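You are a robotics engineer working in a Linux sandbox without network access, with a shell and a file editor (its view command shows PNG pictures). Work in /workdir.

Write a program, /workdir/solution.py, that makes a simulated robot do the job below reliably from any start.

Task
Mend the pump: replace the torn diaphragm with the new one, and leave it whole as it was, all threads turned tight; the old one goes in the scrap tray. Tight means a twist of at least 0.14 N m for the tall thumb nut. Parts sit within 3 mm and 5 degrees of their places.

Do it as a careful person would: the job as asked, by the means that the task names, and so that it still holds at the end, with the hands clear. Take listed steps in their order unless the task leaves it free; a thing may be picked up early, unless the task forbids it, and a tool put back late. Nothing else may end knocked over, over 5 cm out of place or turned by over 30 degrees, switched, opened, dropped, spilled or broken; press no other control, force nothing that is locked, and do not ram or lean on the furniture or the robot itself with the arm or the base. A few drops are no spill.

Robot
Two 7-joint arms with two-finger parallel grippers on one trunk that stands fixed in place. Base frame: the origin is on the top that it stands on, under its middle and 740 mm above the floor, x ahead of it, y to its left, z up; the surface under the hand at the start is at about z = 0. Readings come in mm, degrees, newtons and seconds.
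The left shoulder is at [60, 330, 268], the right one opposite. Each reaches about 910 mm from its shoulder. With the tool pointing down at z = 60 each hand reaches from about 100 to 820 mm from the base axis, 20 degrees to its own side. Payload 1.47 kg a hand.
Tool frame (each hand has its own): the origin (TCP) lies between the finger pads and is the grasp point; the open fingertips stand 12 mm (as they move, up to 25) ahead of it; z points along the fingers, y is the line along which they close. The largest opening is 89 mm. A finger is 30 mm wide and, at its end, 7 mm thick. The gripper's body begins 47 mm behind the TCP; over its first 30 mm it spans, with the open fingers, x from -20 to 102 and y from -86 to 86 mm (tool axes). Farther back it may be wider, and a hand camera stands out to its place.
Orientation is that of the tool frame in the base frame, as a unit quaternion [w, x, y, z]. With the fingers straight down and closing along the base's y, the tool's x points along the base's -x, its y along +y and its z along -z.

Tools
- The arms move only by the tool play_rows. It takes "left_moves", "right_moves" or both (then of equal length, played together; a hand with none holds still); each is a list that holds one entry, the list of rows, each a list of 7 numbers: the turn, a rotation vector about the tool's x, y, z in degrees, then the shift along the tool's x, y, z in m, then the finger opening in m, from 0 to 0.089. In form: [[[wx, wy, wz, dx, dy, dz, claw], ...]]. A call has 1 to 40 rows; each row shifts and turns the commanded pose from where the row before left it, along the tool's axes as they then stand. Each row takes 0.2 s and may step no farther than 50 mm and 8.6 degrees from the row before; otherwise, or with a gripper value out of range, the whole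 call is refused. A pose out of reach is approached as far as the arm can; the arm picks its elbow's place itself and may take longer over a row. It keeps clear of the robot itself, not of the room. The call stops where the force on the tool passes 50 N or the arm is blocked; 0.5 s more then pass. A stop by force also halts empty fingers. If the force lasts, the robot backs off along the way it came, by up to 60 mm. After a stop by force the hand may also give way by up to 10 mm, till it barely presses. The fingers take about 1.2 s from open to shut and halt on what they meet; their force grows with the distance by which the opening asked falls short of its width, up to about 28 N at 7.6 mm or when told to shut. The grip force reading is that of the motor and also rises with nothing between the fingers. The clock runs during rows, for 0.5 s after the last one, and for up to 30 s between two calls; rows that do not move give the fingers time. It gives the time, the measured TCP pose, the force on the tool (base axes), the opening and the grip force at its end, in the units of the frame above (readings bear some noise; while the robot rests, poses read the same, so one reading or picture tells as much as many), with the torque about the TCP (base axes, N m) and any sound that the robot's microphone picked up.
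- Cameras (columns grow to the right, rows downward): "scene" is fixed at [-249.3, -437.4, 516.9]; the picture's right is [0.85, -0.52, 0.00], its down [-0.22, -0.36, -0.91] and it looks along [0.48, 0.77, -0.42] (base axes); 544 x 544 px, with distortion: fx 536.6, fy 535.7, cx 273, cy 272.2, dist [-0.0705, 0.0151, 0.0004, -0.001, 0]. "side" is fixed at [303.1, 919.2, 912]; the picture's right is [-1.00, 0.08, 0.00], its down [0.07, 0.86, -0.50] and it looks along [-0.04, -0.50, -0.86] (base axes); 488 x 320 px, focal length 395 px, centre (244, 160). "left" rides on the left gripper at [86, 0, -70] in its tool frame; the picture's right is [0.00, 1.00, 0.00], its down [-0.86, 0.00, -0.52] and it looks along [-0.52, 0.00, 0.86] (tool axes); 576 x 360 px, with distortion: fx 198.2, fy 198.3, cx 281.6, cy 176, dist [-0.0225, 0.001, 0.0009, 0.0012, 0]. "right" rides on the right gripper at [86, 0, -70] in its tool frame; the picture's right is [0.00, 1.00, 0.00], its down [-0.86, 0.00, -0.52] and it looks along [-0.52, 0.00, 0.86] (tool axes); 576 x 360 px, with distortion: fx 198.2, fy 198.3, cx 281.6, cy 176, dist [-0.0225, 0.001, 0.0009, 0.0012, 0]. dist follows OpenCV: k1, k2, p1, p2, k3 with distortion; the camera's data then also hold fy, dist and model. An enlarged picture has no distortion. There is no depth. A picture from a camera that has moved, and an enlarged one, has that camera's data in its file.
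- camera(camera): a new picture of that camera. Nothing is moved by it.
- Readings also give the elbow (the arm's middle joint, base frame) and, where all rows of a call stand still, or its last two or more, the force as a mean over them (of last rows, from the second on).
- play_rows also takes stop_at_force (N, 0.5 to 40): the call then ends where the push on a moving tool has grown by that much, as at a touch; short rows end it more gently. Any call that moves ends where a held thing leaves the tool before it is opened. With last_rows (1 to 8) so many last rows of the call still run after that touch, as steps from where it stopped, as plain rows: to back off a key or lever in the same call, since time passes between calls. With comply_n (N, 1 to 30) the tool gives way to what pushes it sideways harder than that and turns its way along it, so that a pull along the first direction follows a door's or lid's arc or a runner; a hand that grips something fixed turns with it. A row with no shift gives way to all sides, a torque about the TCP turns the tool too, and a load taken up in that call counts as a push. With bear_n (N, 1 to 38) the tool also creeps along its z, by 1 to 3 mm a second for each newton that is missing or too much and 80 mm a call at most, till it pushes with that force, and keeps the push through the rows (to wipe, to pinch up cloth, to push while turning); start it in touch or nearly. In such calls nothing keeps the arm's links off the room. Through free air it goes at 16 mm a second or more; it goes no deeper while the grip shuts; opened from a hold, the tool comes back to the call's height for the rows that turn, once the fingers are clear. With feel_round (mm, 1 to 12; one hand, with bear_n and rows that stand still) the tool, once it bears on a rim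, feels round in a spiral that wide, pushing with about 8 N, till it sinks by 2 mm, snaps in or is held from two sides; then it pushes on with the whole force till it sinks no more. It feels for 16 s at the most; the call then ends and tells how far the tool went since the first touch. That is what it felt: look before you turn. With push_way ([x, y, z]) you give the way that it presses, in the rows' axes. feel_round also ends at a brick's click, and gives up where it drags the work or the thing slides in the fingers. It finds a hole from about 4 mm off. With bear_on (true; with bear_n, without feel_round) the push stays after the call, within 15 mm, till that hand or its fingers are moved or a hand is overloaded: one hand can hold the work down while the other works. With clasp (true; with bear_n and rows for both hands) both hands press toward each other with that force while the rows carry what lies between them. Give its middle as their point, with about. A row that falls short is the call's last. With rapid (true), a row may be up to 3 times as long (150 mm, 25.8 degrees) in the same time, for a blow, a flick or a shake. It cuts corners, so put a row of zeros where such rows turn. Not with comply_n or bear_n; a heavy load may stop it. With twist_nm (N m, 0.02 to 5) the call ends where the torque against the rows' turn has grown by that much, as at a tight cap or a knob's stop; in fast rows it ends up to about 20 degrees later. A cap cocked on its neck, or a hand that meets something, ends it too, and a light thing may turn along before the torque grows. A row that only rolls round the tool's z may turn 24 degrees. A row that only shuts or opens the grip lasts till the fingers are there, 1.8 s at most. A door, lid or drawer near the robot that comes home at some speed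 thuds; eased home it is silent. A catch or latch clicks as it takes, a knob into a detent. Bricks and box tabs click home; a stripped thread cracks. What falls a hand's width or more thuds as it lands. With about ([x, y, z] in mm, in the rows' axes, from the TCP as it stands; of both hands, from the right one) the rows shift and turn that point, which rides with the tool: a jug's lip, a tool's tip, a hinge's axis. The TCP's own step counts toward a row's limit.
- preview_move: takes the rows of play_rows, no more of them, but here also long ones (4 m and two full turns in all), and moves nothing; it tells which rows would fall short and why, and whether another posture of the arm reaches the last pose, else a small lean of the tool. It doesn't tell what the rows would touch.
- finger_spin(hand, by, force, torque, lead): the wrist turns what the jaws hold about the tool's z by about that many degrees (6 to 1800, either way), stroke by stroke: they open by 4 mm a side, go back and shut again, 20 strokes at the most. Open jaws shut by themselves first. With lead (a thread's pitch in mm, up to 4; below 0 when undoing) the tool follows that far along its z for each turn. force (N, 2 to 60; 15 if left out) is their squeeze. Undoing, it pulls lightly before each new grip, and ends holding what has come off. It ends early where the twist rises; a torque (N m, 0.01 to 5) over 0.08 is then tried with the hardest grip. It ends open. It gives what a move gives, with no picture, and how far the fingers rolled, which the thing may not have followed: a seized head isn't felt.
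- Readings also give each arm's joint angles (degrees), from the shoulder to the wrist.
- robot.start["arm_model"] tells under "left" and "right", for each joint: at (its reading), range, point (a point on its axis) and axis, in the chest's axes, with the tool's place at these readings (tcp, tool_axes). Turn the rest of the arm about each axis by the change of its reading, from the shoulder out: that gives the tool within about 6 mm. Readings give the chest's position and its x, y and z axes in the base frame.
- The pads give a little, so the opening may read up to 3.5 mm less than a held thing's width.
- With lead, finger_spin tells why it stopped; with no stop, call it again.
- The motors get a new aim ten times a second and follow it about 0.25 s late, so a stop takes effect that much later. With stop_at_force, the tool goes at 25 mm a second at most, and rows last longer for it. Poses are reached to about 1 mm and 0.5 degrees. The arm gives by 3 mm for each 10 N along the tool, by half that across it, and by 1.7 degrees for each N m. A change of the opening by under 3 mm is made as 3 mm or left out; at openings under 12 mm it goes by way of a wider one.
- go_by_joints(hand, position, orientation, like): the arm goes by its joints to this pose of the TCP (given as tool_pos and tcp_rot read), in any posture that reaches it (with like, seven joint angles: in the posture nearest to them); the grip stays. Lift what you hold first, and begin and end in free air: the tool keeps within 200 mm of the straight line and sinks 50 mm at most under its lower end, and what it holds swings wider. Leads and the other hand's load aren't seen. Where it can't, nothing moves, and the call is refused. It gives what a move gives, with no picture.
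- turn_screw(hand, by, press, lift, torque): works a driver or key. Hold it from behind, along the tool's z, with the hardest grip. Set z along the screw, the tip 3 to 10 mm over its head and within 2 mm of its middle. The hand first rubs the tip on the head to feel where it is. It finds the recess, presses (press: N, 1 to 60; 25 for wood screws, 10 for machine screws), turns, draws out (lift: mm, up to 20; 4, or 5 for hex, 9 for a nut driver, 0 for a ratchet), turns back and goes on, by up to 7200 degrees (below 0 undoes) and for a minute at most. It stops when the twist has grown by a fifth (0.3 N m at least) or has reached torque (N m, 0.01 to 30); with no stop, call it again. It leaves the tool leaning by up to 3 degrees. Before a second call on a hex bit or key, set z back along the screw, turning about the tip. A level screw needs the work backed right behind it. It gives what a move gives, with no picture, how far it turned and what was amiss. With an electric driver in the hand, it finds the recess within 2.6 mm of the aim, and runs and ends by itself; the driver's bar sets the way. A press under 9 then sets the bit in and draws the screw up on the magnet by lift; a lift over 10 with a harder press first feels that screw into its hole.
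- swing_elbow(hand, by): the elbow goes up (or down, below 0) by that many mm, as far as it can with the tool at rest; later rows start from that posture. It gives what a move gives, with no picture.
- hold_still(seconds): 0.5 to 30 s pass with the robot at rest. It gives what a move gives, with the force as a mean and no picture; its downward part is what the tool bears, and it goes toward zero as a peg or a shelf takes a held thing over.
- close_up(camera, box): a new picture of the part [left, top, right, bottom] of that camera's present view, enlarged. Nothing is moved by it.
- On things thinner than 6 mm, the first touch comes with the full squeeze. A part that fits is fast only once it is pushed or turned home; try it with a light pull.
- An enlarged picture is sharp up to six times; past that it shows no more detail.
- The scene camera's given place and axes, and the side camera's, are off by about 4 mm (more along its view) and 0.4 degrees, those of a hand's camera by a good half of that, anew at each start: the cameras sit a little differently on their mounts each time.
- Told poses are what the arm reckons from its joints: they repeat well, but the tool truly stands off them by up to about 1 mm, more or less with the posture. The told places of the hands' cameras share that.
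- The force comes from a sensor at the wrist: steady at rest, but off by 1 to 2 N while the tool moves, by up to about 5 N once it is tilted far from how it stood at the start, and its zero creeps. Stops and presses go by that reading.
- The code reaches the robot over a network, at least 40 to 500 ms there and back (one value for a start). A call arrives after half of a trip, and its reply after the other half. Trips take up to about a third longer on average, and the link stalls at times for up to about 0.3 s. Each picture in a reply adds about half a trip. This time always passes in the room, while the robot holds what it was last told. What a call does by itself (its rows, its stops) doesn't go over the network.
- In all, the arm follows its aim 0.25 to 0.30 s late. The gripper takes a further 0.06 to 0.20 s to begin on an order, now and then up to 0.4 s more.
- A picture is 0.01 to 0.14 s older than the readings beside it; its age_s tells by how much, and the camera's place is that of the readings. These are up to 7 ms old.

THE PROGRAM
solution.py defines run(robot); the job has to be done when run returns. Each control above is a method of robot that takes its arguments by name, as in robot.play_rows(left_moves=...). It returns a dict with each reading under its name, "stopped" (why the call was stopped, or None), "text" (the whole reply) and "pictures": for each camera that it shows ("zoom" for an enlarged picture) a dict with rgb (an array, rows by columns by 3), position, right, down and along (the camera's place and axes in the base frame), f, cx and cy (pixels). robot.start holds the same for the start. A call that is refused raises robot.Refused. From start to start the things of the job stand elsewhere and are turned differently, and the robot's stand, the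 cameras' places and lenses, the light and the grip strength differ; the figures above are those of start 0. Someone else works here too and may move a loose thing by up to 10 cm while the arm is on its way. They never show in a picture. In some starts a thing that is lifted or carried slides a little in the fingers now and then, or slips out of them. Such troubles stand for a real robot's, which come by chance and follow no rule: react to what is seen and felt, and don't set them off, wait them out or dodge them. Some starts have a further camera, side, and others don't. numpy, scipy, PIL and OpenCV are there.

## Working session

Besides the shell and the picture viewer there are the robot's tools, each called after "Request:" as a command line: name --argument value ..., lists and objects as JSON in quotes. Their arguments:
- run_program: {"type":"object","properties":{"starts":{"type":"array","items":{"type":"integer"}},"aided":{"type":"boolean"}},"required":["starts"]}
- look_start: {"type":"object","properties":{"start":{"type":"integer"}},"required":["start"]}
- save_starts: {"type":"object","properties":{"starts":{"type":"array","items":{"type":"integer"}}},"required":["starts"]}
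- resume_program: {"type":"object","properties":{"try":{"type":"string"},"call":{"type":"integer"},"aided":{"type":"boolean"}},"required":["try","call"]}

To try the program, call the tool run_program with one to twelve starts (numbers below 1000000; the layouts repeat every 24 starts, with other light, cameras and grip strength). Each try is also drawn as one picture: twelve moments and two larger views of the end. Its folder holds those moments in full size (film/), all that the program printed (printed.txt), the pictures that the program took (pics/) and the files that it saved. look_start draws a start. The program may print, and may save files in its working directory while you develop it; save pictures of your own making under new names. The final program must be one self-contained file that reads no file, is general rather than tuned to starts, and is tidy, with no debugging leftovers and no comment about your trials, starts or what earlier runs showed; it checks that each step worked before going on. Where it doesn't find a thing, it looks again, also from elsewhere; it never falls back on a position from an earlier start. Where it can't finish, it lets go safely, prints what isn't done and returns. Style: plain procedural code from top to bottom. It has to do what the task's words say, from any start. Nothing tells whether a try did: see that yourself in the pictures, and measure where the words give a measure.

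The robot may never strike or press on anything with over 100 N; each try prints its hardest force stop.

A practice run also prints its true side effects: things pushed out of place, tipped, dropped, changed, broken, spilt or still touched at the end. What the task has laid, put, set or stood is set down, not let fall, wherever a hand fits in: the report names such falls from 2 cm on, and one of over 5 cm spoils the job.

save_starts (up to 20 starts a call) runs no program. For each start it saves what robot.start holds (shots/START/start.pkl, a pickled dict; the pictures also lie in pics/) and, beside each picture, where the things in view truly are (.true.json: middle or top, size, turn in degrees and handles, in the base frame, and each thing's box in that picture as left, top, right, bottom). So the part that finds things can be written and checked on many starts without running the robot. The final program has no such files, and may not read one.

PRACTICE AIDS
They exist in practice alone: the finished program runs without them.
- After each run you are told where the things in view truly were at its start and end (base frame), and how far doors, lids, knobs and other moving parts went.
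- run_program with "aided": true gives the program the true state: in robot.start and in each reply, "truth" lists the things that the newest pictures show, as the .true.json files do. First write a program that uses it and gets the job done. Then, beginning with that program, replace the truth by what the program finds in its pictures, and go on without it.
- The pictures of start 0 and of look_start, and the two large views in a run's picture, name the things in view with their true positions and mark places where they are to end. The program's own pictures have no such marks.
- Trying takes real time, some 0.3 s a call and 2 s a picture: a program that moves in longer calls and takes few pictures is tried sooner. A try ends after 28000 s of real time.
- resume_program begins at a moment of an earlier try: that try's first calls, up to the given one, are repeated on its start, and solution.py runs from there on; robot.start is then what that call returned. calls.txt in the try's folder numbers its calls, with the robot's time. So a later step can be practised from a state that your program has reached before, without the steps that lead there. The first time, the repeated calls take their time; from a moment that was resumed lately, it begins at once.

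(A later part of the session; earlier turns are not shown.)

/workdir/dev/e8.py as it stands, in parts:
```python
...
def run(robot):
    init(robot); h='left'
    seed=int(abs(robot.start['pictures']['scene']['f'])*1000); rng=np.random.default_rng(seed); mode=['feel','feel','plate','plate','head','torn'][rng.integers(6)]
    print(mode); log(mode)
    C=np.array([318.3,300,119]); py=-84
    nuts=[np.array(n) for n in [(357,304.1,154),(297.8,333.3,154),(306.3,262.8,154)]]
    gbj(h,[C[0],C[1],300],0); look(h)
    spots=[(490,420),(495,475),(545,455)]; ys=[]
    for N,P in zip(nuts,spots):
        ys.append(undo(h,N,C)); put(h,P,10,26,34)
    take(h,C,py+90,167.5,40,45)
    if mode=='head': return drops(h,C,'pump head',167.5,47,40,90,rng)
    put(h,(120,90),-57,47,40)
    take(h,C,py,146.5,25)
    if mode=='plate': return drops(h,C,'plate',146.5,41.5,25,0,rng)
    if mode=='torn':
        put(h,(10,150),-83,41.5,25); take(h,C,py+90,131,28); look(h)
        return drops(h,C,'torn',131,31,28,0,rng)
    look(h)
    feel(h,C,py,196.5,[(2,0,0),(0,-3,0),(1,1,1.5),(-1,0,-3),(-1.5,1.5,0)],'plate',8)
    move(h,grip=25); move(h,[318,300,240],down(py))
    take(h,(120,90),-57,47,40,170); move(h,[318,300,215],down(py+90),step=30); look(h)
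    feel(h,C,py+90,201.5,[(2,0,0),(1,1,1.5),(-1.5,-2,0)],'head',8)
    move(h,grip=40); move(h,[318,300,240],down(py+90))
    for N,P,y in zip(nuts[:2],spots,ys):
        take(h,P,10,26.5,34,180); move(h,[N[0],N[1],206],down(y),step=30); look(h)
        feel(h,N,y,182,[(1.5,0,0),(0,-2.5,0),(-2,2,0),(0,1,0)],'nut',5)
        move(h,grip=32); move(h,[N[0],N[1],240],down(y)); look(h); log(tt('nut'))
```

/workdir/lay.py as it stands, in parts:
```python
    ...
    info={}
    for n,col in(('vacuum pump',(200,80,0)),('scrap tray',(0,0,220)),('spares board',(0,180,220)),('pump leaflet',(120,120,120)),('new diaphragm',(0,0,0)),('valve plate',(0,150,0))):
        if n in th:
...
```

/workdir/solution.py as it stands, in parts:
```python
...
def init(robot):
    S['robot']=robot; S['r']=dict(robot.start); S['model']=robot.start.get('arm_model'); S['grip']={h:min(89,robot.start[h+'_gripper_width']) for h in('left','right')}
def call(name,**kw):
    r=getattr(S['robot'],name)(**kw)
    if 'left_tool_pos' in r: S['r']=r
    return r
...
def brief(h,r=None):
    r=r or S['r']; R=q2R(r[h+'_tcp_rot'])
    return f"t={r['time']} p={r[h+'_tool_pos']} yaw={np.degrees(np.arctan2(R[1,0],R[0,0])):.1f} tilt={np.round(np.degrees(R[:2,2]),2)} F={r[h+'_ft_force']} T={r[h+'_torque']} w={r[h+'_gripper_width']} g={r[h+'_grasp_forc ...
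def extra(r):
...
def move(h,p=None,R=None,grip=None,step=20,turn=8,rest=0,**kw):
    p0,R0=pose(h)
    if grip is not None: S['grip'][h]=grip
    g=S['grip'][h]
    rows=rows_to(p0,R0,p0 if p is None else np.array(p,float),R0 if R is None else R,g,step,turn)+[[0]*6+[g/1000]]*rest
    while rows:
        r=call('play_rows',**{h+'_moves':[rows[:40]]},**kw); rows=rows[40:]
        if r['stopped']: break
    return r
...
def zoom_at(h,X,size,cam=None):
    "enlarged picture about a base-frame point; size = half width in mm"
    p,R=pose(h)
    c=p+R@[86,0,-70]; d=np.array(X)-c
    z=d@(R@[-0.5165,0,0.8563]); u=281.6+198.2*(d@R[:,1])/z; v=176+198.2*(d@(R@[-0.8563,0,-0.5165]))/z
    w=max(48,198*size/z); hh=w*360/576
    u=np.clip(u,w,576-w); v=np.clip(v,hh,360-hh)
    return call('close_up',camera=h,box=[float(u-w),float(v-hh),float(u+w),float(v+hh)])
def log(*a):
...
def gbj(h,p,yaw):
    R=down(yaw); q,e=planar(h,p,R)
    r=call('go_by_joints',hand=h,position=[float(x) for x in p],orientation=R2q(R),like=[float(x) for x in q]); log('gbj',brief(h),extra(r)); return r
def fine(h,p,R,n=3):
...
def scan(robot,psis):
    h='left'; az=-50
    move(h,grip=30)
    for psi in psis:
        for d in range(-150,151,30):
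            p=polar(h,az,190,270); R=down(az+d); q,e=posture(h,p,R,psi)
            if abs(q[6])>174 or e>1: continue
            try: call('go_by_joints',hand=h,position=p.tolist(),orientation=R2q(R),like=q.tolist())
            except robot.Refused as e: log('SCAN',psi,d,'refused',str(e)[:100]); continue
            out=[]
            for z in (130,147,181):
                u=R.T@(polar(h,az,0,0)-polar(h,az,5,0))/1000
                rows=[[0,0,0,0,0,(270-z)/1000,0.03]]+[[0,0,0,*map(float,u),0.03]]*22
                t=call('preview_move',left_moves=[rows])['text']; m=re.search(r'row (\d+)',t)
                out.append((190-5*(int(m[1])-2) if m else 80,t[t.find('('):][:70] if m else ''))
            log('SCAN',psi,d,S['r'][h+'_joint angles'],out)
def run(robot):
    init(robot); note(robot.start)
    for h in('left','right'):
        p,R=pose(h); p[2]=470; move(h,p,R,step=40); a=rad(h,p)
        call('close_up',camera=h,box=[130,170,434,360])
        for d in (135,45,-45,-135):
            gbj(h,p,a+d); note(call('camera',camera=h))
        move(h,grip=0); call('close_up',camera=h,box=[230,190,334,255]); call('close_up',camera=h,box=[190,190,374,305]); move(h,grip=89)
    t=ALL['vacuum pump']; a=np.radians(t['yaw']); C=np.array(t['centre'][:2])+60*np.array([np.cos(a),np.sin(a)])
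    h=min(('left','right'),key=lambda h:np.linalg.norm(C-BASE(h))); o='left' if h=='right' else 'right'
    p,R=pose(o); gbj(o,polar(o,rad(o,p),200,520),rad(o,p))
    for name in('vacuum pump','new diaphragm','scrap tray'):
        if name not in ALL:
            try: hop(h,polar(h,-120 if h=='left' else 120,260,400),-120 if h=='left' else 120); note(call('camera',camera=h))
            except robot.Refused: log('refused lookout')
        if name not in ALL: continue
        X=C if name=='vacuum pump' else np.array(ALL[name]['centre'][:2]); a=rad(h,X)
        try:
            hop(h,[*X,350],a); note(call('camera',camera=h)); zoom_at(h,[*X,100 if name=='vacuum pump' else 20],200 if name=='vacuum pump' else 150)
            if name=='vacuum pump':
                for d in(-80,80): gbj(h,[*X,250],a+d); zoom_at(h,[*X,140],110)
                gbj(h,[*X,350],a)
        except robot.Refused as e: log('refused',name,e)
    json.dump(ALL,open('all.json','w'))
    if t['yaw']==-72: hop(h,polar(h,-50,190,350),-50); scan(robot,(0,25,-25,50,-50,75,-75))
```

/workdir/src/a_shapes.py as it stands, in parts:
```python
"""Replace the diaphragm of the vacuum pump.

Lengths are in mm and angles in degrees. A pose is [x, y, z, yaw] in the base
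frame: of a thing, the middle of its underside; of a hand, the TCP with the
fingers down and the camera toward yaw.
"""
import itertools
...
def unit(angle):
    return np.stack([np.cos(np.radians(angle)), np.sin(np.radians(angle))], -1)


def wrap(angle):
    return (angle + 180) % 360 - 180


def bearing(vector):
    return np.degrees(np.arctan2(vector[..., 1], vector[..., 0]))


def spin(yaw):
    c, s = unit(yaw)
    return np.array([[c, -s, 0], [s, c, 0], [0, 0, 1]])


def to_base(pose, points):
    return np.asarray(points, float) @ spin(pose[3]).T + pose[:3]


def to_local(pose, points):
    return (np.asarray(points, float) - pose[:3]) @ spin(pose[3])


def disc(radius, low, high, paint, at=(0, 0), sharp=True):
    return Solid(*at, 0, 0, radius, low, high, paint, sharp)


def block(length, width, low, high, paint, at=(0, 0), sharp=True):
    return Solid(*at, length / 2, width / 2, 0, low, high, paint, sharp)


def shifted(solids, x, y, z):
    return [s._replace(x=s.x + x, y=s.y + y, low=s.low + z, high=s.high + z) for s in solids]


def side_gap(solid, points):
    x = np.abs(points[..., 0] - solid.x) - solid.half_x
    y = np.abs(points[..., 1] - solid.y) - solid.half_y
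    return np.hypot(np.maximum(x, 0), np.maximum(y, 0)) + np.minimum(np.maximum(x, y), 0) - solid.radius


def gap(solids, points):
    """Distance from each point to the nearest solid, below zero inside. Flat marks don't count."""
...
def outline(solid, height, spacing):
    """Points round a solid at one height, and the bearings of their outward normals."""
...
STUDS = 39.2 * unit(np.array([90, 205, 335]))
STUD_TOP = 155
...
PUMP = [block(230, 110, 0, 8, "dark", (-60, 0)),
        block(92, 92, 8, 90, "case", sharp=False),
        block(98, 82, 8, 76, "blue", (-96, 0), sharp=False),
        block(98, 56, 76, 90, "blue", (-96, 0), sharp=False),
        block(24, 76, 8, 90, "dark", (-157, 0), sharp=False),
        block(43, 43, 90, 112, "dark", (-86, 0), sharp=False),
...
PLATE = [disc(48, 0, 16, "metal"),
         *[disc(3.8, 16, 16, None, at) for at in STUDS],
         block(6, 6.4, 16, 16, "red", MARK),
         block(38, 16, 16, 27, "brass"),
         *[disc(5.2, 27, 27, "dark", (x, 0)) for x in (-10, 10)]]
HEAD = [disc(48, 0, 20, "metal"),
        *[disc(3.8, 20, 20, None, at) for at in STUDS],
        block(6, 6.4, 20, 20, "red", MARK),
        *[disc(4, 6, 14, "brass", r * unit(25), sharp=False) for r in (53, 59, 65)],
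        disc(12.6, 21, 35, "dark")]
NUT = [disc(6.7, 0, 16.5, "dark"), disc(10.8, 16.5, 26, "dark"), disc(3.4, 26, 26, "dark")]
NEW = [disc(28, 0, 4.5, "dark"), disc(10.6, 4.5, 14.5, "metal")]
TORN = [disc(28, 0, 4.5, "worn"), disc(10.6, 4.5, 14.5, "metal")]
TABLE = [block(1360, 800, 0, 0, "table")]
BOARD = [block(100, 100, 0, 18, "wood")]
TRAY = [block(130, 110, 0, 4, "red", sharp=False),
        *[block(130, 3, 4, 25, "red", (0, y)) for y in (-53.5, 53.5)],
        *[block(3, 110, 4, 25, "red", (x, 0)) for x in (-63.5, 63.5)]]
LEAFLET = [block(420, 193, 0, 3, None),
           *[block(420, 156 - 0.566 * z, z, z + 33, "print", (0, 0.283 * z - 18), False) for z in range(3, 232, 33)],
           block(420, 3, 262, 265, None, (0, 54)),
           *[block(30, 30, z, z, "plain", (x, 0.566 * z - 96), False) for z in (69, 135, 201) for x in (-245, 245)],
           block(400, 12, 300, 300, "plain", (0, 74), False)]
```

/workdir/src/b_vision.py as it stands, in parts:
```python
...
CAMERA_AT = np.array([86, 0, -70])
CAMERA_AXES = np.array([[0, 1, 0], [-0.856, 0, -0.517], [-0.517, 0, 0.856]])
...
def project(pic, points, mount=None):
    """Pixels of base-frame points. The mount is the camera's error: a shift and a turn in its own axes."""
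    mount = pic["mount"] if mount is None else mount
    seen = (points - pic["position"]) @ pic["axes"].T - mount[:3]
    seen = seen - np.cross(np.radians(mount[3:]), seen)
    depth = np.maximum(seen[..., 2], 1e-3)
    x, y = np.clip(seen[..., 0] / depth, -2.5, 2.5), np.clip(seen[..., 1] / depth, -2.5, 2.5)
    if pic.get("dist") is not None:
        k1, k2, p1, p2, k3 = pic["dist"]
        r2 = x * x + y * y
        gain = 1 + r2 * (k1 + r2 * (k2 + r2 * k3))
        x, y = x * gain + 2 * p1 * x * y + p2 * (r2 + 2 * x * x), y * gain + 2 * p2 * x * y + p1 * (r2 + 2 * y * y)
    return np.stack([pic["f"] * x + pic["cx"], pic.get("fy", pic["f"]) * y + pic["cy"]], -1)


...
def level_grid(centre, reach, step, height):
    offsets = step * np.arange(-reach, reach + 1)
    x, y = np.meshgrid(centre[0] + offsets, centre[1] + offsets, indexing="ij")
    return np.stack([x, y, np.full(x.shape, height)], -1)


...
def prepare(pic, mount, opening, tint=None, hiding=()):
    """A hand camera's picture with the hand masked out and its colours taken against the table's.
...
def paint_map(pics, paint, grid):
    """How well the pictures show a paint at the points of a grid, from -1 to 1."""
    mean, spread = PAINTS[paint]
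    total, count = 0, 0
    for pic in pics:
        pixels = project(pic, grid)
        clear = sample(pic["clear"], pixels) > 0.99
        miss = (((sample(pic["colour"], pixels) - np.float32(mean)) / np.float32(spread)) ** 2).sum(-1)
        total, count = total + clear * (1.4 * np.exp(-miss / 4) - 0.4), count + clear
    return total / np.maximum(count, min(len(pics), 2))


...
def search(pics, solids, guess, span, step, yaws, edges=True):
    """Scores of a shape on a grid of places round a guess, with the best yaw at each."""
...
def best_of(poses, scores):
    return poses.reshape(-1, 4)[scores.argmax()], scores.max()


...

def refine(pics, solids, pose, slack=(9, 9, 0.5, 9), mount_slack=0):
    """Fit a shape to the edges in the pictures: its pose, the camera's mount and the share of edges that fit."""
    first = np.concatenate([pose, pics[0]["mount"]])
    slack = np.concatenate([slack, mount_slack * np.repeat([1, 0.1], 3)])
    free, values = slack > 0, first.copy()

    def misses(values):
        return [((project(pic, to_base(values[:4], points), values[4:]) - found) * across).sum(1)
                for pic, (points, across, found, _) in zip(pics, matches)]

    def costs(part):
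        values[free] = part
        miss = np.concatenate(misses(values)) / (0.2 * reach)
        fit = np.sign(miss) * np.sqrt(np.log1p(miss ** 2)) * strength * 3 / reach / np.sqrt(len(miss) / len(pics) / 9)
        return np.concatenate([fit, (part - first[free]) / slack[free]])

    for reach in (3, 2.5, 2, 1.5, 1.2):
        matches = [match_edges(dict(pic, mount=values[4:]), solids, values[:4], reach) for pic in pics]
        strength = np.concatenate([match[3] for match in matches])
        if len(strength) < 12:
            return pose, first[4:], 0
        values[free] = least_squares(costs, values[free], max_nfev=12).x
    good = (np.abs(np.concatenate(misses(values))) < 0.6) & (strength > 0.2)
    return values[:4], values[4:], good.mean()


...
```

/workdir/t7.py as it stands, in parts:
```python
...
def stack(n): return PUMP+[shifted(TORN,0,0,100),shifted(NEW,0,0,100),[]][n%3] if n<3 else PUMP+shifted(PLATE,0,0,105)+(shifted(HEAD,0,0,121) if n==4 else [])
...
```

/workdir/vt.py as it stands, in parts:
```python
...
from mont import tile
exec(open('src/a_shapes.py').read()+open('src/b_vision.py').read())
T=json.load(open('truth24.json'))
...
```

```bash
cd /workdir && python3 - <<'E'
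s=open('src/a_shapes.py').read()
s=s.replace('''Lengths are in mm and angles in degrees. A pose is [x, y, z, yaw] in the base
frame: of a thing, the middle of its underside; of a hand, the TCP with the
fingers down and the camera toward yaw.
''','''Lengths are in mm and angles in degrees, in the base frame. The pose of a thing
is [x, y, z, yaw] of the middle of its underside. The pose of a hand is
[x, y, z, yaw, lean] of the TCP: fingers down, the camera's side toward yaw,
and the wrist leaning that way by lean.
''')
s+='''
# A part's place on the pump; the TCP's height over its underside, the jaws' opening before the grip
# and in it; the hand's yaws against the part that grip it, and those that fit between the studs.
Part = namedtuple("Part", "shape seat grip opening width yaws pump_yaws")
BETWEEN_STUDS = (32, 90, 148, 212, 270, 328)
NUTS = ("first nut", "second nut", "third nut")
PARTS = {
    "torn diaphragm": Part(TORN, (0, 0, 100), 31, 30, 15.5, None, BETWEEN_STUDS),
    "new diaphragm": Part(NEW, (0, 0, 100), 31, 30, 15.5, None, BETWEEN_STUDS),
    "valve plate": Part(PLATE, (0, 0, 105), 41.5, 25, 16, (0, 180), (0, 180)),
    "pump head": Part(HEAD, (0, 0, 121), 46.5, 38, 26, range(0, 360, 30), range(0, 360, 30)),
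    **{name: Part(NUT, (*at, 141), 26, 31, 21.6, None, bearing(at) + np.array([-25, 0, 25, 155, 180, 205]))
       for name, at in zip(NUTS, STUDS)},
}
SHAPES = {"pump": PUMP, "tray": TRAY, "board": BOARD, "leaflet": LEAFLET,
          **{name: part.shape for name, part in PARTS.items()}}
'''
open('src/a_shapes.py','w').write(s)
E
cat > src/c_motion.py <<'E'


# ---------------------------------------------------------------- moving

BASES = {"left": np.array([60, 330]), "right": np.array([60, -330])}
TRUNK = [disc(45, 0, 60, None, (-30, 0)), block(120, 50, 0, 125, None, (-10, 0)),
         *[disc(26, z, z + 60, None, (14 - 0.21 * z, 0)) for z in range(120, 780, 60)],
         *[disc(radius, 0, top, None, at) for at in BASES.values() for radius, top in ((66, 15), (40, 330))]]
ROLLS = np.arange(-150, 151, 15)


class Unfinished(Exception):
    """A step that can't be done."""


def call(bot, tool, **arguments):
    reply = getattr(bot.robot, tool)(**arguments)
    if "left_tool_pos" in reply:
        bot.reply = reply
    return reply


def reading(bot, name):
    return np.array(bot.reply[f"{bot.hand}_{name}"], float)


def measured(bot):
    return reading(bot, "tool_pos"), Rotation.from_quat(np.roll(reading(bot, "tcp_rot"), -1)).as_matrix()


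def tool_axes(pose):
    return spin(pose[3]) @ Rotation.from_euler("y", pose[4], degrees=True).as_matrix() @ np.diag([1, -1, -1])


def here(bot):
    place, axes = bot.aim
    return np.array([*place, bearing(axes[:, 1]) + 90, np.degrees(np.arctan2(-axes[2, 0], -axes[2, 2]))])


def above(pose, height):
    return pose + np.array([0, 0, height, 0, 0])


def after_row(aim, row):
    return aim[0] + aim[1] @ row[3:6] * 1000, aim[1] @ Rotation.from_rotvec(row[:3], degrees=True).as_matrix()


def rows_through(bot, poses):
    rows, aim = [], bot.aim
    for pose in poses:
        turn = Rotation.from_matrix(aim[1].T @ tool_axes(pose)).as_rotvec(degrees=True)
        shift = aim[1].T @ (pose[:3] - aim[0]) / 1000
        rows.append([*turn.round(1).tolist(), *shift.round(4).tolist(), bot.opening / 1000])
        aim = after_row(aim, rows[-1])
    return rows


def play(bot, rows, **options):
    """Play rows and keep track of the commanded pose. Gives the reason if they were stopped."""
    for first in range(0, len(rows), 40):
        stopped = call(bot, "play_rows", **{f"{bot.hand}_moves": [rows[first:first + 40]]}, **options)["stopped"]
        for row in rows[first:first + 40]:
            bot.aim = after_row(bot.aim, row)
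        place, axes = measured(bot)
        off = Rotation.from_matrix(axes.T @ bot.aim[1]).magnitude()
        if stopped or np.linalg.norm(place - bot.aim[0]) > 4 or off > np.radians(2):
            bot.aim = place, axes
        if stopped:
            return stopped
    return None


def set_jaws(bot, opening):
    if opening != bot.opening:
        bot.opening = opening
        play(bot, [[0] * 6 + [opening / 1000]])


def effort(poses, step):
    """The rows needed from the first pose to each of the others."""
    change = np.diff(poses, axis=0)
    rows = np.maximum(np.linalg.norm(change[:, :3], axis=1) / step, np.linalg.norm(change[:, 3:], axis=1) / 7.8)
    return np.concatenate([[0], np.cumsum(rows + 1e-6)])


def paced(poses, step):
    rows = effort(poses, step)
    times = np.linspace(0, rows[-1], int(rows[-1]) + 2)[1:]
    return list(np.array([np.interp(times, rows, column) for column in np.transpose(poses)]).T)


def move(bot, pose, step=25, **options):
    start = here(bot)
    start[3] = pose[3] + wrap(start[3] - pose[3])
    return play(bot, rows_through(bot, paced([start, pose], step)), **options)


def lower(bot, pose, force=4):
    """Go straight to a pose over or under the hand, slowly, up to a touch. Gives the height reached."""
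    stopped = move(bot, pose, 4, stop_at_force=force)
    height = reading(bot, "tool_pos")[2]
    if stopped and "row's line" in stopped:
        bot.aim = np.array([*pose[:2], height]), tool_axes(pose)
    return height


def by_joints(bot, place, axes, like):
    try:
        call(bot, "go_by_joints", hand=bot.hand, position=np.array(place, float).tolist(), like=list(map(float, like)),
             orientation=np.roll(Rotation.from_matrix(axes).as_quat(), 1).tolist())
    except bot.robot.Refused:
        return False
    bot.aim = measured(bot)
    return True


def rows_in_reach(bot, rows):
    """How many of the rows the arm can play without meeting its limits or the robot."""
    text = call(bot, "preview_move", **{f"{bot.hand}_moves": [rows]})["text"]
    short = re.search(r"short.*?row (\d+)", text, re.S)
    return int(short[1]) - 1 if short else len(rows)


def polar(bot, poses):
    """Hand poses as [bearing, distance, z, roll, lean] about the arm's base; at no roll the camera is outermost."""
    offset = poses[..., :2] - BASES[bot.hand]
    return np.stack([bearing(offset), np.linalg.norm(offset, axis=-1), poses[..., 2],
                     wrap(poses[..., 3] - bearing(offset)), poses[..., 4]], -1)


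def unpolar(bot, poses):
    xy = BASES[bot.hand] + poses[..., 1:2] * unit(poses[..., 0])
    return np.concatenate([xy, poses[..., 2:3], poses[..., :1] + poses[..., 3:4], poses[..., 4:]], -1)


def polar_here(bot):
    now = polar(bot, here(bot))
    wrist = reading(bot, "joint angles")[6] * (1 if bot.hand == "left" else -1)
    now[3] = wrist + wrap(now[3] - wrist)
    return now


def rolled(bot, point, lean=0):
    """Hand poses at a point, at all the rolls that the wrist allows."""
    return [np.array([*point, bearing(point[:2] - BASES[bot.hand]) + roll, lean]) for roll in ROLLS]


def hand_balls(bot):
    """Balls [x, y, z, radius] round the hand and its load, with z up from the TCP."""
    half = (PARTS[bot.held].width if bot.held else bot.opening) / 2
    balls = [(x, side * y, z, radius) for side in (-1, 1) for x, y, z, radius in (
        (-8, half + 2, -16, 8), (8, half + 2, -16, 8), (0, half + 5, 8, 17), (0, half + 18, 45, 26),
        (0, 25, 100, 45), (0, 25, 150, 45), (78, 18, 76, 30))]
    balls += [(-35, 0, 115, 35), (45, 0, 130, 40), (0, 0, 205, 48), (0, 0, 260, 52), (0, 0, 300, 48)]
    if bot.held:
        part = PARTS[bot.held]
        reach = max(np.hypot(s.x, s.y) + s.radius for s in part.shape)
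        balls += [(*(max(reach - 10, 0) * unit(angle)), 10 - part.grip, 10) for angle in range(0, 360, 36)]
    return np.array(balls, float)


def clearance(bot, poses, skip=()):
    """The least room that the hand, its load and the forearm have at each pose; below zero where out of reach."""
    x, y, z, radii = hand_balls(bot).T
    (cos, sin), (upright, leaning) = (np.moveaxis(unit(poses[..., k, None]), -1, 0) for k in (3, 4))
    x, z = x * upright + z * leaning, z * upright - x * leaning
    centres = poses[..., None, :3] + np.stack([x * cos - y * sin, x * sin + y * cos, z], -1)
    flange = poses[..., :3] + 247 * np.concatenate([leaning * cos, leaning * sin, upright], -1)
    outward = unit(bearing(flange[..., :2] - BASES[bot.hand]))
    out, up = np.linalg.norm(flange[..., :2] - BASES[bot.hand], axis=-1) - 76, flange[..., 2] - 268
    stretch = np.hypot(out, up)
    elbow = 298 * unit(np.degrees(np.arctan2(up, out) + np.arccos(np.clip(
        (stretch ** 2 + 298 ** 2 - 351 ** 2) / (2 * 298 * stretch), -1, 1))))
    arm = elbow[..., None, :] + np.linspace(0, 1, 6)[:, None] * (np.stack([out, up], -1) - elbow)[..., None, :]
    arm = np.concatenate([BASES[bot.hand] + arm[..., :1] * outward[..., None, :], arm[..., 1:] + 268], -1)
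    idle = [disc(70, 150, 1000, None, at) for hand, at in BASES.items() if hand != bot.hand]
    room = np.minimum((gap(TRUNK + idle, centres) - radii).min(-1), gap(TRUNK[:-4] + idle, arm).min(-1) - 45)
    room = np.minimum(room, (centres[..., 2] - radii)[..., radii > 20].min(-1))
    for name, pose in bot.at.items():
        if name not in skip and name != bot.held:
            room = np.minimum(room, (gap(SHAPES[name], to_local(pose, centres)) - radii).min(-1) - 5)
    return np.where((139 < stretch) & (stretch < 635), room, -100)


def best_heights(bot, track, start, goal):
    """The cheapest heights along a level track: few steps, room to spare, and a load kept low."""
    floor = 25 + (PARTS[bot.held].grip if bot.held else 30)
    levels = np.unique([start, goal, *np.arange(floor, 400, 30)])
    poses = np.repeat(track[:, None], len(levels), 1)
    poses[..., 2] = levels
    room = np.where(levels < floor, -100, clearance(bot, poses))
    for end, height in ((0, start), (-1, goal)):
        straight_up = (levels >= height) & (levels <= height + 60)
        room[end, straight_up] = np.maximum(room[end, straight_up], 1)
    toll = 2 * np.maximum(25 - room, 0) + (0.2 if bot.held else 0.002) * levels
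    climb = np.abs(levels[:, None] - levels)
    costs, steps = np.where(levels == start, 0, np.inf), []
    for free, price in zip(room > 0, toll):
        blocked = np.cumsum(~free)
        open_way = (blocked[:, None] == blocked) & free[:, None] & free
        total = costs[:, None] + np.where(open_way, climb + 50 * (climb > 0) + np.maximum(price[:, None], price), np.inf)
        steps.append(total.argmin(0))
        costs = total.min(0)
    chosen = [np.flatnonzero(levels == goal)[0]]
    for step in steps[::-1]:
        chosen.append(step[chosen[-1]])
    return costs[chosen[0]], levels[chosen[::-1]]


def routes(bot, goal):
    """Clear ways to a pose round the arm's base, the best first, each a list of level and upright legs."""
    start, end, found = polar_here(bot), polar(bot, goal), []
    share = np.linspace(0, 1, 41)
    bulge = np.minimum(np.minimum(share, 1 - share) / 0.3, 1)
    for distance, roll in itertools.product((None, 185, 250, 330, 430), (None, -90, -40, 40, 90)):
        track = start + share[:, None] * (end - start)
        track[:, 2] = 0
        for k, via in ((1, distance), (3, roll)):
            if via is not None:
                track[:, k] += bulge * (via - track[:, k])
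        track = unpolar(bot, track)
        length = 40 * effort(track, 40)[-1]
        if found and length > min(cost for cost, _ in found) + 150:
            continue
        track = np.array([track[0], *paced(track, 25)])
        cost, heights = best_heights(bot, track, start[2], end[2])
        legs = [[above(track[0], heights[0])]]
        for pose, old, new in zip(track, heights, heights[1:]):
            legs[-1].append(above(pose, old))
            if new != old:
                legs += [[above(pose, old), above(pose, new)], [above(pose, new)]]
        if cost < np.inf:
            found.append((cost + length, [leg for leg in legs if effort([leg[0], *leg], 1)[-1] > 0.05]))
    return [legs for _, legs in sorted(found, key=lambda route: route[0])]


def approach(bot, goals, hover=0, skip=(), prices=0):
    """Go over the handiest of the goals that the hand can get down to. Gives that goal, or None."""
    goals = np.array(goals)
    room = np.minimum(clearance(bot, goals, skip), clearance(bot, above(goals, hover)))
    rolls = polar(bot, goals)[:, 3]
    costs = prices + 0.3 * np.abs(rolls - polar_here(bot)[3]) + np.maximum(np.abs(rolls) - 110, 0) \
        + 3 * np.maximum(25 - room, 0)
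    order = [k for k in np.argsort(costs) if room[k] > 0 and abs(rolls[k]) < 160]
    for goal in goals[order[:14]]:
        for legs in routes(bot, above(goal, hover))[:4]:
            poses = [pose for leg in legs for pose in [*paced(leg, 32 if bot.held else 42), leg[-1]]]
            outline_poses = [*poses[::len(poses) // 38 + 1], above(goal, hover), goal]
            reached = rows_in_reach(bot, rows_through(bot, outline_poses))
            if reached == len(outline_poses):
                return None if poses and play(bot, rows_through(bot, poses)) else goal
            if reached >= len(outline_poses) - 3:
                break
    return None
E
cat > src/d_job.py <<'E'


# ---------------------------------------------------------------- finding the things

def photograph(bot, point=None, size=0, hiding=()):
    """A picture by the working hand's camera: all of its view, or the part within size of a point."""
    if point is None:
        pic = call(bot, "camera", camera=bot.hand)["pictures"][bot.hand]
    else:
        (place, axes), lens = measured(bot), bot.robot.start["pictures"][bot.hand]
        lens = dict(lens, position=place + axes @ CAMERA_AT, axes=CAMERA_AXES @ axes.T, mount=np.zeros(6))
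        frame = np.array(lens["rgb"].shape[1::-1])
        zoom = np.clip(2 * size * lens["f"] / np.linalg.norm(point[:3] - lens["position"]) / frame[1], 1 / 6, 0.85)
        half = zoom * frame / 2
        middle = np.clip(project(lens, point[:3]), half, frame - half)
        pic = call(bot, "close_up", camera=bot.hand, box=[*map(float, middle - half), *map(float, middle + half)])
        pic = pic["pictures"]["zoom"]
    return prepare(pic, bot.mount[bot.hand], max(reading(bot, "gripper_width"), 0), bot.tint.get(bot.hand), hiding)


def take_hand(bot, hand):
    bot.hand = hand
    bot.aim, bot.opening = measured(bot), float(np.clip(reading(bot, "gripper_width"), 0, 89))


def survey(bot):
    """Raise the hand where it stands and look all round."""
    pose = here(bot)
    pose[2] = 470
    move(bot, pose, 40)
    side, outward, views = (1 if bot.hand == "left" else -1), polar(bot, pose)[0], []
    for roll in np.sign(polar_here(bot)[3]) * np.array([135, 45, -45, -135]):
        like = [-side * outward, *reading(bot, "joint angles")[1:6] * [1, 0, 1, 0, 1], side * roll]
        by_joints(bot, pose[:3], tool_axes([*pose[:3], outward + roll, 0]), like)
        views.append(photograph(bot))
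    bot.tint[bot.hand] = np.median([view["table"][1:3] for view in views], 0)
    bot.views += views


def stand_aside(bot):
    """Stretch the arm up over its base, out of the other's way."""
    outward = polar(bot, here(bot))[0]
    like = [outward * (-1 if bot.hand == "left" else 1), -10, 0, 30, 0, 70, 0]
    if not by_joints(bot, [*(BASES[bot.hand] + 292 * unit(outward)), 990], tool_axes([0, 0, 0, outward, -90]), like):
        raise Unfinished(f"the {bot.hand} arm finds no way aside")


def pump_shape(bot):
    return PUMP + [s for name, seat in bot.fitted.items() for s in shifted(SHAPES[name], *seat)]


def set_pump(bot, pose):
    bot.at["pump"] = pose
    for name, seat in bot.fitted.items():
        bot.at[name] = np.array([*to_base(pose, seat), pose[3]])


def spot_in_views(bot, solids, step, turn):
    """The likeliest place of a shape on the table in the wide views, and its score."""
    yaws = np.arange(0, 360, turn)
    poses, scores = search(bot.views, solids, np.array([*bot.table[:2], 0, 0]), 780, step, yaws, edges=False)
    scores[side_gap(TABLE[0], to_local(bot.table, poses[..., :3])) > 0] = -1
    return best_of(poses, scores)


def find_things(bot):
    """Note where the large things stand. Gives the names of those that the views don't show clearly."""
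    bot.table, _ = best_of(*search(bot.views, TABLE, np.array([50, 0, 0, 0]), 500, 10, np.arange(0, 180, 1.5)))
    missing = []
    for name, solids, step, least in (("pump", pump_shape(bot), 10, 0.2), ("tray", TRAY, 10, 0.25),
                                      ("board", BOARD + shifted(NEW, 0, 0, 18), 7, 0.2), ("leaflet", LEAFLET, 14, 0.33)):
        pose, score = spot_in_views(bot, solids, step, 8)
        if name == "leaflet":
            pose, score = best_of(*search(bot.views, solids, pose, 60, 4, pose[3] + np.arange(-12, 13, 1.5)))
        if score > least or name != "leaflet":
            bot.at[name] = pose
        if score < least:
            missing.append(name)
    set_pump(bot, bot.at["pump"])
    bot.at["new diaphragm"] = bot.at["board"] + [0, 0, 18, 0]
    return missing


def viewpoints(bot, point, heights=(150, 200, 110)):
    """Hand poses from which the camera looks down on a point, with a price for the poorer ones."""
    goals, prices = [], []
    for (rank, height), back, yaw in itertools.product(enumerate(heights), (40, 0, -60), range(0, 360, 20)):
        goals.append([*(point[:2] - back * unit(yaw)), point[2] + height, yaw, 0])
        prices.append(25 * rank + 0.4 * abs(back - 40))
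    return np.array(goals), np.array(prices)


def view_from_above(bot, point, heights=(150, 200, 110), shun=None):
    """Bring the camera over a point; with shun, at a yaw well away from those."""
    goals, prices = viewpoints(bot, point, heights)
    if shun:
        prices = prices + 3 * np.maximum(100 - np.abs(wrap(goals[:, 3, None] - shun)).min(1), 0)
    return approach(bot, goals, prices=prices) is not None


def pump_top(bot):
    return to_base(bot.at["pump"], [0, 0, 130])


def look_for_pump(bot, span=110, turn=40):
    """Find the pump near where it was, from above and if need be from other sides."""
    yaws = []
    for _ in range(4):
        view_from_above(bot, pump_top(bot), (190, 140, 240), yaws)
        yaws.append(here(bot)[3])
        pose, score = locate([photograph(bot, pump_top(bot), 150)], pump_shape(bot), bot.at["pump"], span, turn)
        if score > 0.3:
            return set_pump(bot, pose)
        span, turn = 160, 180
    raise Unfinished("the pump isn't found")


def check_pump(bot, hiding=()):
    """Measure the pump's place anew from where the hand is. False if it isn't seen where it was."""
    bot.picture = photograph(bot, pump_top(bot) + [0, 0, 15], 75, hiding)
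    pose, _, share = refine([bot.picture], pump_shape(bot), bot.at["pump"], (1.5, 1.5, 0.5, 0.7))
    if share > 0.55:
        set_pump(bot, pose)
    return share > 0.55


def calibrate(bot):
    """Work out how the camera sits on the hand, from views of the pump at several yaws."""
    pics, yaws = [], []
    for height in (190, 120, 120, 120):
        if pics:
            view_from_above(bot, pump_top(bot), (height, height + 50), yaws[1:] or yaws)
        pics.append(photograph(bot, pump_top(bot), 80))
        bot.views.append(photograph(bot))
        yaws.append(here(bot)[3])
    pose, mount, share = refine(pics, pump_shape(bot), bot.at["pump"], mount_slack=2.5)
    pose, mount, share = refine([dict(pic, mount=mount) for pic in pics], pump_shape(bot), pose, mount_slack=2.5)
    if share < 0.55:
        raise Unfinished("the pump doesn't look as it should")
    bot.mount[bot.hand] = mount
    set_pump(bot, pose)


def on_seat(bot, name, rise=0):
    """Whether the last picture of the pump shows a part in its place, or that much over it."""
    part = PARTS[name]
    seat = np.array([*to_base(bot.at["pump"], np.add(part.seat, [0, 0, rise])), bot.at["pump"][3]])
    pose, score = locate([bot.picture], part.shape, seat, 6, 0 if part.yaws is None else 5)
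    return score > 0.5 and np.linalg.norm(pose[:2] - seat[:2]) < 2.2 and abs(wrap(pose[3] - seat[3])) < 4


def see_part(bot, name, size, span):
    """Look for a loose part near where it was, from where the hand is."""
    part, guess = PARTS[name], bot.at[name]
    pic = photograph(bot, guess[:3] + [0, 0, 10], size)
    pose, score = locate([pic], part.shape, guess, span, 0 if part.yaws is None else 20 if span < 30 else 180)
    others = [bot.at[other][:2] for other in PARTS if other != name and other in bot.at and other not in bot.fitted]
    if score < 0.45 or any(np.linalg.norm(pose[:2] - other) < 15 for other in others):
        return False
    bot.at[name] = pose
    return True


def look_for_part(bot, name):
    """Find a loose part that isn't where it was, from several sides."""
    yaws = []
    for size in (130, 200, 260, 260):
        view_from_above(bot, bot.at[name][:3], (170, 220, 120), yaws)
        yaws.append(here(bot)[3])
        if see_part(bot, name, size, size):
            return
    raise Unfinished(f"the {name} isn't found")


# ---------------------------------------------------------------- handling the parts

def holding(bot):
    if bot.held and reading(bot, "gripper_width") < 0.6 * PARTS[bot.held].width:
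        bot.at[bot.held] = np.array([*here(bot)[:2], 0, here(bot)[3]])
        bot.astray.add(bot.held)
        bot.held = None
    return bot.held is not None


def grips(bot, name):
    """The hand poses that grip a part where it is."""
    part, pose = PARTS[name], bot.at[name]
    point = pose[:3] + [0, 0, part.grip]
    yaws = part.pump_yaws if name in bot.fitted else part.yaws
    return rolled(bot, point) if yaws is None else [np.array([*point, pose[3] + yaw, 0]) for yaw in yaws]


def seat_grips(bot, name, yaws):
    part, pump = PARTS[name], bot.at["pump"]
    return np.array([[*to_base(pump, np.add(part.seat, [0, 0, part.grip])), pump[3] + yaw, 0] for yaw in yaws])


def pump_names(bot):
    return ["pump", *bot.fitted]


def reach_for(bot, name, goals_of, hover, prices=0):
    """Go over a part and look at it once more from there. Gives the hand's pose for the grip."""
    for _ in range(5):
        if name in bot.astray:
            look_for_part(bot, name)
            bot.astray.discard(name)
        skip = pump_names(bot) if name in bot.fitted else [name, "board", "tray"]
        goal = approach(bot, goals_of(), hover, skip, prices)
        if goal is None:
            raise Unfinished(f"the hand can't get at the {name}")
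        before = bot.at[name]
        if check_pump(bot) if name in bot.fitted else see_part(bot, name, 65, 12):
            turn = wrap(bot.at[name][3] - before[3])
            return goal + [*(bot.at[name] - before)[:2], 0, turn, 0]
        if name in bot.fitted:
            look_for_pump(bot)
        else:
            bot.astray.add(name)
    raise Unfinished(f"the {name} isn't seen clearly enough to take it")


def grasp(bot, name):
    """Shut the jaws on a part. Gives the hand's pose there."""
    part, prices = PARTS[name], 0
    if part.yaws is not None and name not in bot.fitted:
        there = seat_grips(bot, name, part.yaws)
        prices = 8 * np.maximum(20 - clearance(bot, there, pump_names(bot)), 0) \
            + 8 * np.maximum(np.abs(polar(bot, there)[:, 3]) - 120, 0)
    for _ in range(4):
        set_jaws(bot, part.opening)
        hover = 40 if name in NUTS and name in bot.fitted else 70 if name in bot.fitted else 55
        goal = reach_for(bot, name, lambda: grips(bot, name), hover, prices)
        move(bot, above(goal, max(hover - 15, 35)))
        if lower(bot, goal, 5) < goal[2] + 2.5:
            set_jaws(bot, 0)
            if abs(reading(bot, "gripper_width") - part.width) < 3:
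                return goal
            set_jaws(bot, part.opening)
        move(bot, above(goal, hover))
    raise Unfinished(f"the jaws get no hold on the {name}")


def lift(bot, name, goal):
    """Lift a gripped part straight up till it is clear."""
    bot.held, bot.held_yaw = name, goal[3] - bot.at[name][3]
    height = STUD_TOP + 14 - bot.at[name][2] if name in bot.fitted else 30
    bot.fitted.pop(name, None)
    move(bot, above(goal, height), 10)
    return holding(bot)


def free_spots(bot, name):
    """Hand poses that set a part down on the bare table near the pump, and their prices."""
    part, pump = PARTS[name], bot.at["pump"]
    reach = max(np.hypot(s.x, s.y) + s.radius for s in part.shape)
    grid = level_grid(pump, 40, 12, 0)
    bare = np.max([paint_map([view], "table", grid) for view in bot.views], 0)
    bare = cv2.erode(cv2.blur(np.float32(bare), (2, 2)), np.ones((2 * int(reach / 12) + 3,) * 2))
    room = np.minimum(gap(TRUNK, grid + [0, 0, 5]), -side_gap(TABLE[0], to_local(bot.table, grid)) - 30)
    for other, pose in bot.at.items():
        if other != name:
            room = np.minimum(room, np.min([side_gap(s, to_local(pose, grid)) for s in SHAPES[other]], 0))
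    distance = np.linalg.norm(grid[..., :2] - BASES[bot.hand], axis=-1)
    price = np.linalg.norm(grid - pump[:3], axis=-1) + 200 * np.maximum(0.6 - bare, 0) \
        + 2 * np.maximum(reach + 60 - room, 0) + 1.5 * np.maximum(290 - distance, 0)
    price[(room < reach + 32) | (distance < 230) | (distance > 600)] = np.inf
    best = [k for k in np.argsort(price, axis=None)[:240:2] if price.flat[k] < np.inf]
    goals = [pose for k in best for pose in rolled(bot, grid.reshape(-1, 3)[k] + [0, 0, part.grip])[2:-2:2]]
    return np.array(goals), np.repeat(price.flat[best], len(ROLLS[2:-2:2]))


def let_go(bot, rise):
    """Open the jaws on a part that stands, note where that is, and rise."""
    name, pose = bot.held, here(bot)
    set_jaws(bot, PARTS[name].opening)
    bot.held = None
    move(bot, above(pose, rise), 15)
    return pose


def set_down(bot, goal):
    """Lower the held part till it stands, near the goal's height, and leave it there."""
    name = bot.held
    move(bot, above(goal, 20))
    if holding(bot):
        lower(bot, above(goal, -4))
    if not holding(bot):
        return False
    pose = let_go(bot, 55)
    bot.at[name] = np.array([*pose[:2], goal[2] - PARTS[name].grip, pose[3] - bot.held_yaw])
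    if not see_part(bot, name, 65, 12):
        bot.astray.add(name)
    return name not in bot.astray


def park(bot, spots=None):
    """Put the held part on the table."""
    goals, prices = spots or free_spots(bot, bot.held)
    goal = approach(bot, goals, 30, prices=prices)
    if goal is None and holding(bot):
        raise Unfinished(f"there is no place to put the {bot.held}")
    return holding(bot) and set_down(bot, goal)


def held_pose(bot, pic):
    """How the held part sits in the jaws: its pose against the hand's, and whether that is clearly seen."""
    part, hand = PARTS[bot.held], here(bot)
    hand[:3] = reading(bot, "tool_pos")
    slack = (0.2, 0.2, 3, 0) if part.yaws is None else (2, 2, 3, 2)
    fits = [refine([pic], part.shape, np.array([*hand[:2], hand[2] - part.grip - slide, hand[3] - bot.held_yaw]), slack)
            for slide in (0, 4, 8, 12)]
    pose, _, share = max(fits, key=lambda fit: fit[2])
    return pose - hand[:4], share > 0.5


def load_outline(bot):
    """Points round the held part, as it hides what lies behind it."""
    hand, part = here(bot), PARTS[bot.held]
    rim = part.shape[0]._replace(radius=max(s.radius for s in part.shape) + 2)
    return [np.vstack([outline(rim, z - part.grip, 8)[0] for z in (-4, part.shape[-1].high)]) + hand[:3]]


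def insert(bot, name, rise=0):
    """Put the held part in its place on the pump, or that much over it, feeling for the studs if it lands on them."""
    part = PARTS[name]
    seat_height = part.seat[2] + rise
    hover = STUD_TOP + 20 - part.seat[2]
    for _ in range(3):
        yaws = part.pump_yaws if part.yaws is None else [bot.held_yaw]
        goal = approach(bot, above(seat_grips(bot, name, yaws), rise), hover - rise, pump_names(bot))
        if not holding(bot) or goal is None:
            return False
        yaw = goal[3] - bot.at["pump"][3]
        if check_pump(bot, load_outline(bot)):
            break
        look_for_pump(bot)
    else:
        return False
    goal = above(seat_grips(bot, name, [yaw])[0], rise)
    if "diaphragm" not in name:
        offset, clear = held_pose(bot, photograph(bot, here(bot)[:3] - [0, 0, 20], 60 if part.yaws else 30))
        if clear:
            goal[:3] -= offset[:3] + [0, 0, part.grip]
            goal[3] -= wrap(offset[3] + bot.held_yaw)
    move(bot, above(goal, STUD_TOP + 12 - seat_height), 8)
    for force in (4, 8, 12):
        short = lower(bot, above(goal, -3), force) - goal[2] if holding(bot) else np.inf
        if holding(bot) and abs(short + seat_height - STUD_TOP) < 3.5:
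            play(bot, [[0] * 7] * 2, bear_n=5 if name in NUTS else 8, feel_round=4)
            bot.aim = measured(bot)
            goal[[0, 1, 3]] = here(bot)[[0, 1, 3]]
            short = here(bot)[2] - goal[2]
        if not holding(bot) or short < 3.5:
            break
    if holding(bot) and short >= 3.5:
        move(bot, above(goal, hover - rise), 10)
        return False
    if holding(bot):
        let_go(bot, 45 if name in NUTS else 70)
    bot.fitted[name] = (*part.seat[:2], seat_height)
    set_pump(bot, bot.at["pump"])
    return True


# ---------------------------------------------------------------- the thumb nuts

LOOSE = 6
TURN_GRIP = 39.5


def turning_grips(bot, name):
    return rolled(bot, bot.at[name][:3] + [0, 0, TURN_GRIP])


def straddle(bot, name, direction):
    """Set the open jaws about a nut's head, wound back for a stroke. Gives the angle that a stroke may turn."""
    set_jaws(bot, 32)
    for _ in range(3):
        goal = reach_for(bot, name, lambda: turning_grips(bot, name), 30)
        move(bot, above(goal, 18))
        if lower(bot, goal, 5) < goal[2] + 2:
            break
        move(bot, above(goal, 30))
    else:
        raise Unfinished(f"the jaws don't get round the {name}")
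    free = {}
    for way in (-1, 1):
        poses = goal + np.outer(way * np.arange(8, 300, 8), [0, 0, 0, 1, 0])
        rolls = polar_here(bot)[3] + poses[:, 3] - goal[3]
        clear = np.cumprod((clearance(bot, poses, pump_names(bot)) > -12) & (np.abs(rolls) < 150)).sum()
        reached = rows_in_reach(bot, rows_through(bot, poses[:clear])) if clear else 0
        free[way] = 8 * (reached if reached == clear else max(reached - 1, 0))
    stroke = min(free[-1] + free[1], 240)
    if stroke < 16:
        raise Unfinished(f"there is no room to turn the {name}")
    back = np.clip(stroke / 2 + direction * polar_here(bot)[3], stroke - free[direction], free[-direction])
    play(bot, roll_rows(-direction * back, 32))
    return stroke


def roll_rows(angle, opening, rise=0, step=24):
    """Rows that turn the hand anticlockwise as seen from above while it rises."""
    count = max(int(np.ceil(abs(angle) / step)), 1)
    turns, rises = (np.diff(np.linspace(0, total, count + 1).round(1)) for total in (angle, rise))
    return [[0, 0, -turn, 0, 0, -up / 1000, opening / 1000] for turn, up in zip(turns.tolist(), rises.tolist())]


def stroke_rows(angle):
    """Grip a nut, turn it along its thread of 1 mm pitch, let go and turn back."""
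    return [[0] * 7, *roll_rows(angle, 0, angle / 360), [0] * 6 + [0.032], *roll_rows(-angle, 32)]


def remove_nut(bot, name):
    turns = LOOSE + 0.6
    for _ in range(5):
        stroke = straddle(bot, name, 1)
        count = int(np.ceil(360 * turns / stroke))
        for k in range(count):
            rows = stroke_rows(stroke)
            play(bot, rows if k < count - 1 else rows[:len(rows) // 2 + 1])
        move(bot, above(here(bot), 26))
        bot.fitted[name] = np.add(PARTS[name].seat, [0, 0, LOOSE])
        set_pump(bot, bot.at["pump"])
        spots = free_spots(bot, name)
        goal = grasp(bot, name)
        if lower(bot, above(goal, 9), 5) > goal[2] + 7:
            return lift(bot, name, goal) and park(bot, spots)
        move(bot, goal, 4)
        set_jaws(bot, 32)
        move(bot, above(goal, 40))
        bot.fitted[name] = np.add(PARTS[name].seat, [0, 0, 2])
        set_pump(bot, bot.at["pump"])
        turns = 2.5
    raise Unfinished(f"the {name} doesn't come off its stud")


def tighten(bot):
    """Turn a seated nut on slowly till the jaws nearly slip. Gives the twist that was reached, in N m."""
    for wanted in (0.2, 0.17, 0.15):
        start = here(bot)
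        stopped = play(bot, [[0] * 7, *roll_rows(-min(bot.stroke, 48), 0, step=2)], twist_nm=wanted)
        bot.opening = 0
        set_jaws(bot, 32)
        move(bot, start)
        if stopped and "torque" in stopped:
            return wanted
    return 0


def fasten_nut(bot, name):
    """Run a nut down its stud and turn it tight."""
    bot.stroke = straddle(bot, name, -1)
    start, turned = here(bot), 0
    while turned < 360 * (LOOSE + 5):
        stopped = play(bot, stroke_rows(-bot.stroke), twist_nm=0.1)
        turned += bot.stroke
        start[2] = max(start[2] - bot.stroke / 360, PARTS[name].seat[2] + TURN_GRIP)
        if stopped:
            bot.opening = 0
            set_jaws(bot, 32)
            play(bot, roll_rows((start[3] - here(bot)[3] + 20) % 360 - 20, 32))
        if stopped or abs(here(bot)[2] - start[2]) > 0.3:
            move(bot, start)
        if stopped and tighten(bot):
            break
    move(bot, above(start, 50))
    bot.fitted[name] = PARTS[name].seat
    set_pump(bot, bot.at["pump"])
    return turned < 360 * (LOOSE + 5) and check_pump(bot) and on_seat(bot, name)


# ---------------------------------------------------------------- the job

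def get_ready(bot):
    """Find the things, pick the arm that is nearer to the pump and put the other out of the way."""
    for hand in BASES:
        take_hand(bot, hand)
        survey(bot)
    missing = find_things(bot)
    near, far = sorted(BASES, key=lambda hand: np.linalg.norm(BASES[hand] - bot.at["pump"][:2]))
    take_hand(bot, far)
    stand_aside(bot)
    take_hand(bot, near)
    look_for_pump(bot)
    calibrate(bot)


def take_off(bot, name):
    if name in NUTS:
        remove_nut(bot, name)
    else:
        spots = free_spots(bot, name)
        if lift(bot, name, grasp(bot, name)):
            park(bot, spots)
    if name in bot.astray:
        look_for_part(bot, name)
        bot.astray.discard(name)


def tray_goals(bot):
    places = [to_base(bot.at["tray"], [x, y, 4 + PARTS["torn diaphragm"].grip])
              for x, y in ((0, 0), (-18, -10), (-18, 10), (18, -10), (18, 10))]
    goals = np.array([pose for place in places for lean in (0, 6, 12, 18) for pose in rolled(bot, place, lean)])
    return goals, 2 * np.linalg.norm(goals[:, :3] - places[0], axis=1) + 10 * goals[:, 4]


def scrap(bot, name):
    for _ in range(5):
        if not lift(bot, name, grasp(bot, name)):
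            continue
        for _ in range(3):
            goals, prices = tray_goals(bot)
            goal = approach(bot, goals, 55, ["tray"], prices)
            if goal is None or not holding(bot):
                break
            before = bot.at["tray"]
            pose, score = locate([photograph(bot, hiding=load_outline(bot))], TRAY, before, 130, 90)
            if score > 0.25:
                bot.at["tray"] = pose
                if np.linalg.norm(pose[:2] - before[:2]) < 12:
                    if set_down(bot, goal):
                        return
                    break
        if holding(bot):
            raise Unfinished("the hand can't get at the scrap tray")
    raise Unfinished(f"the {name} doesn't stay in the jaws")


def put_on(bot, name):
    rise = LOOSE if name in NUTS else 0
    for _ in range(6):
        if lift(bot, name, grasp(bot, name)) and insert(bot, name, rise):
            if not check_pump(bot):
                look_for_pump(bot)
                check_pump(bot)
            if on_seat(bot, name, rise):
                bot.astray.discard(name)
                if name in NUTS and not fasten_nut(bot, name):
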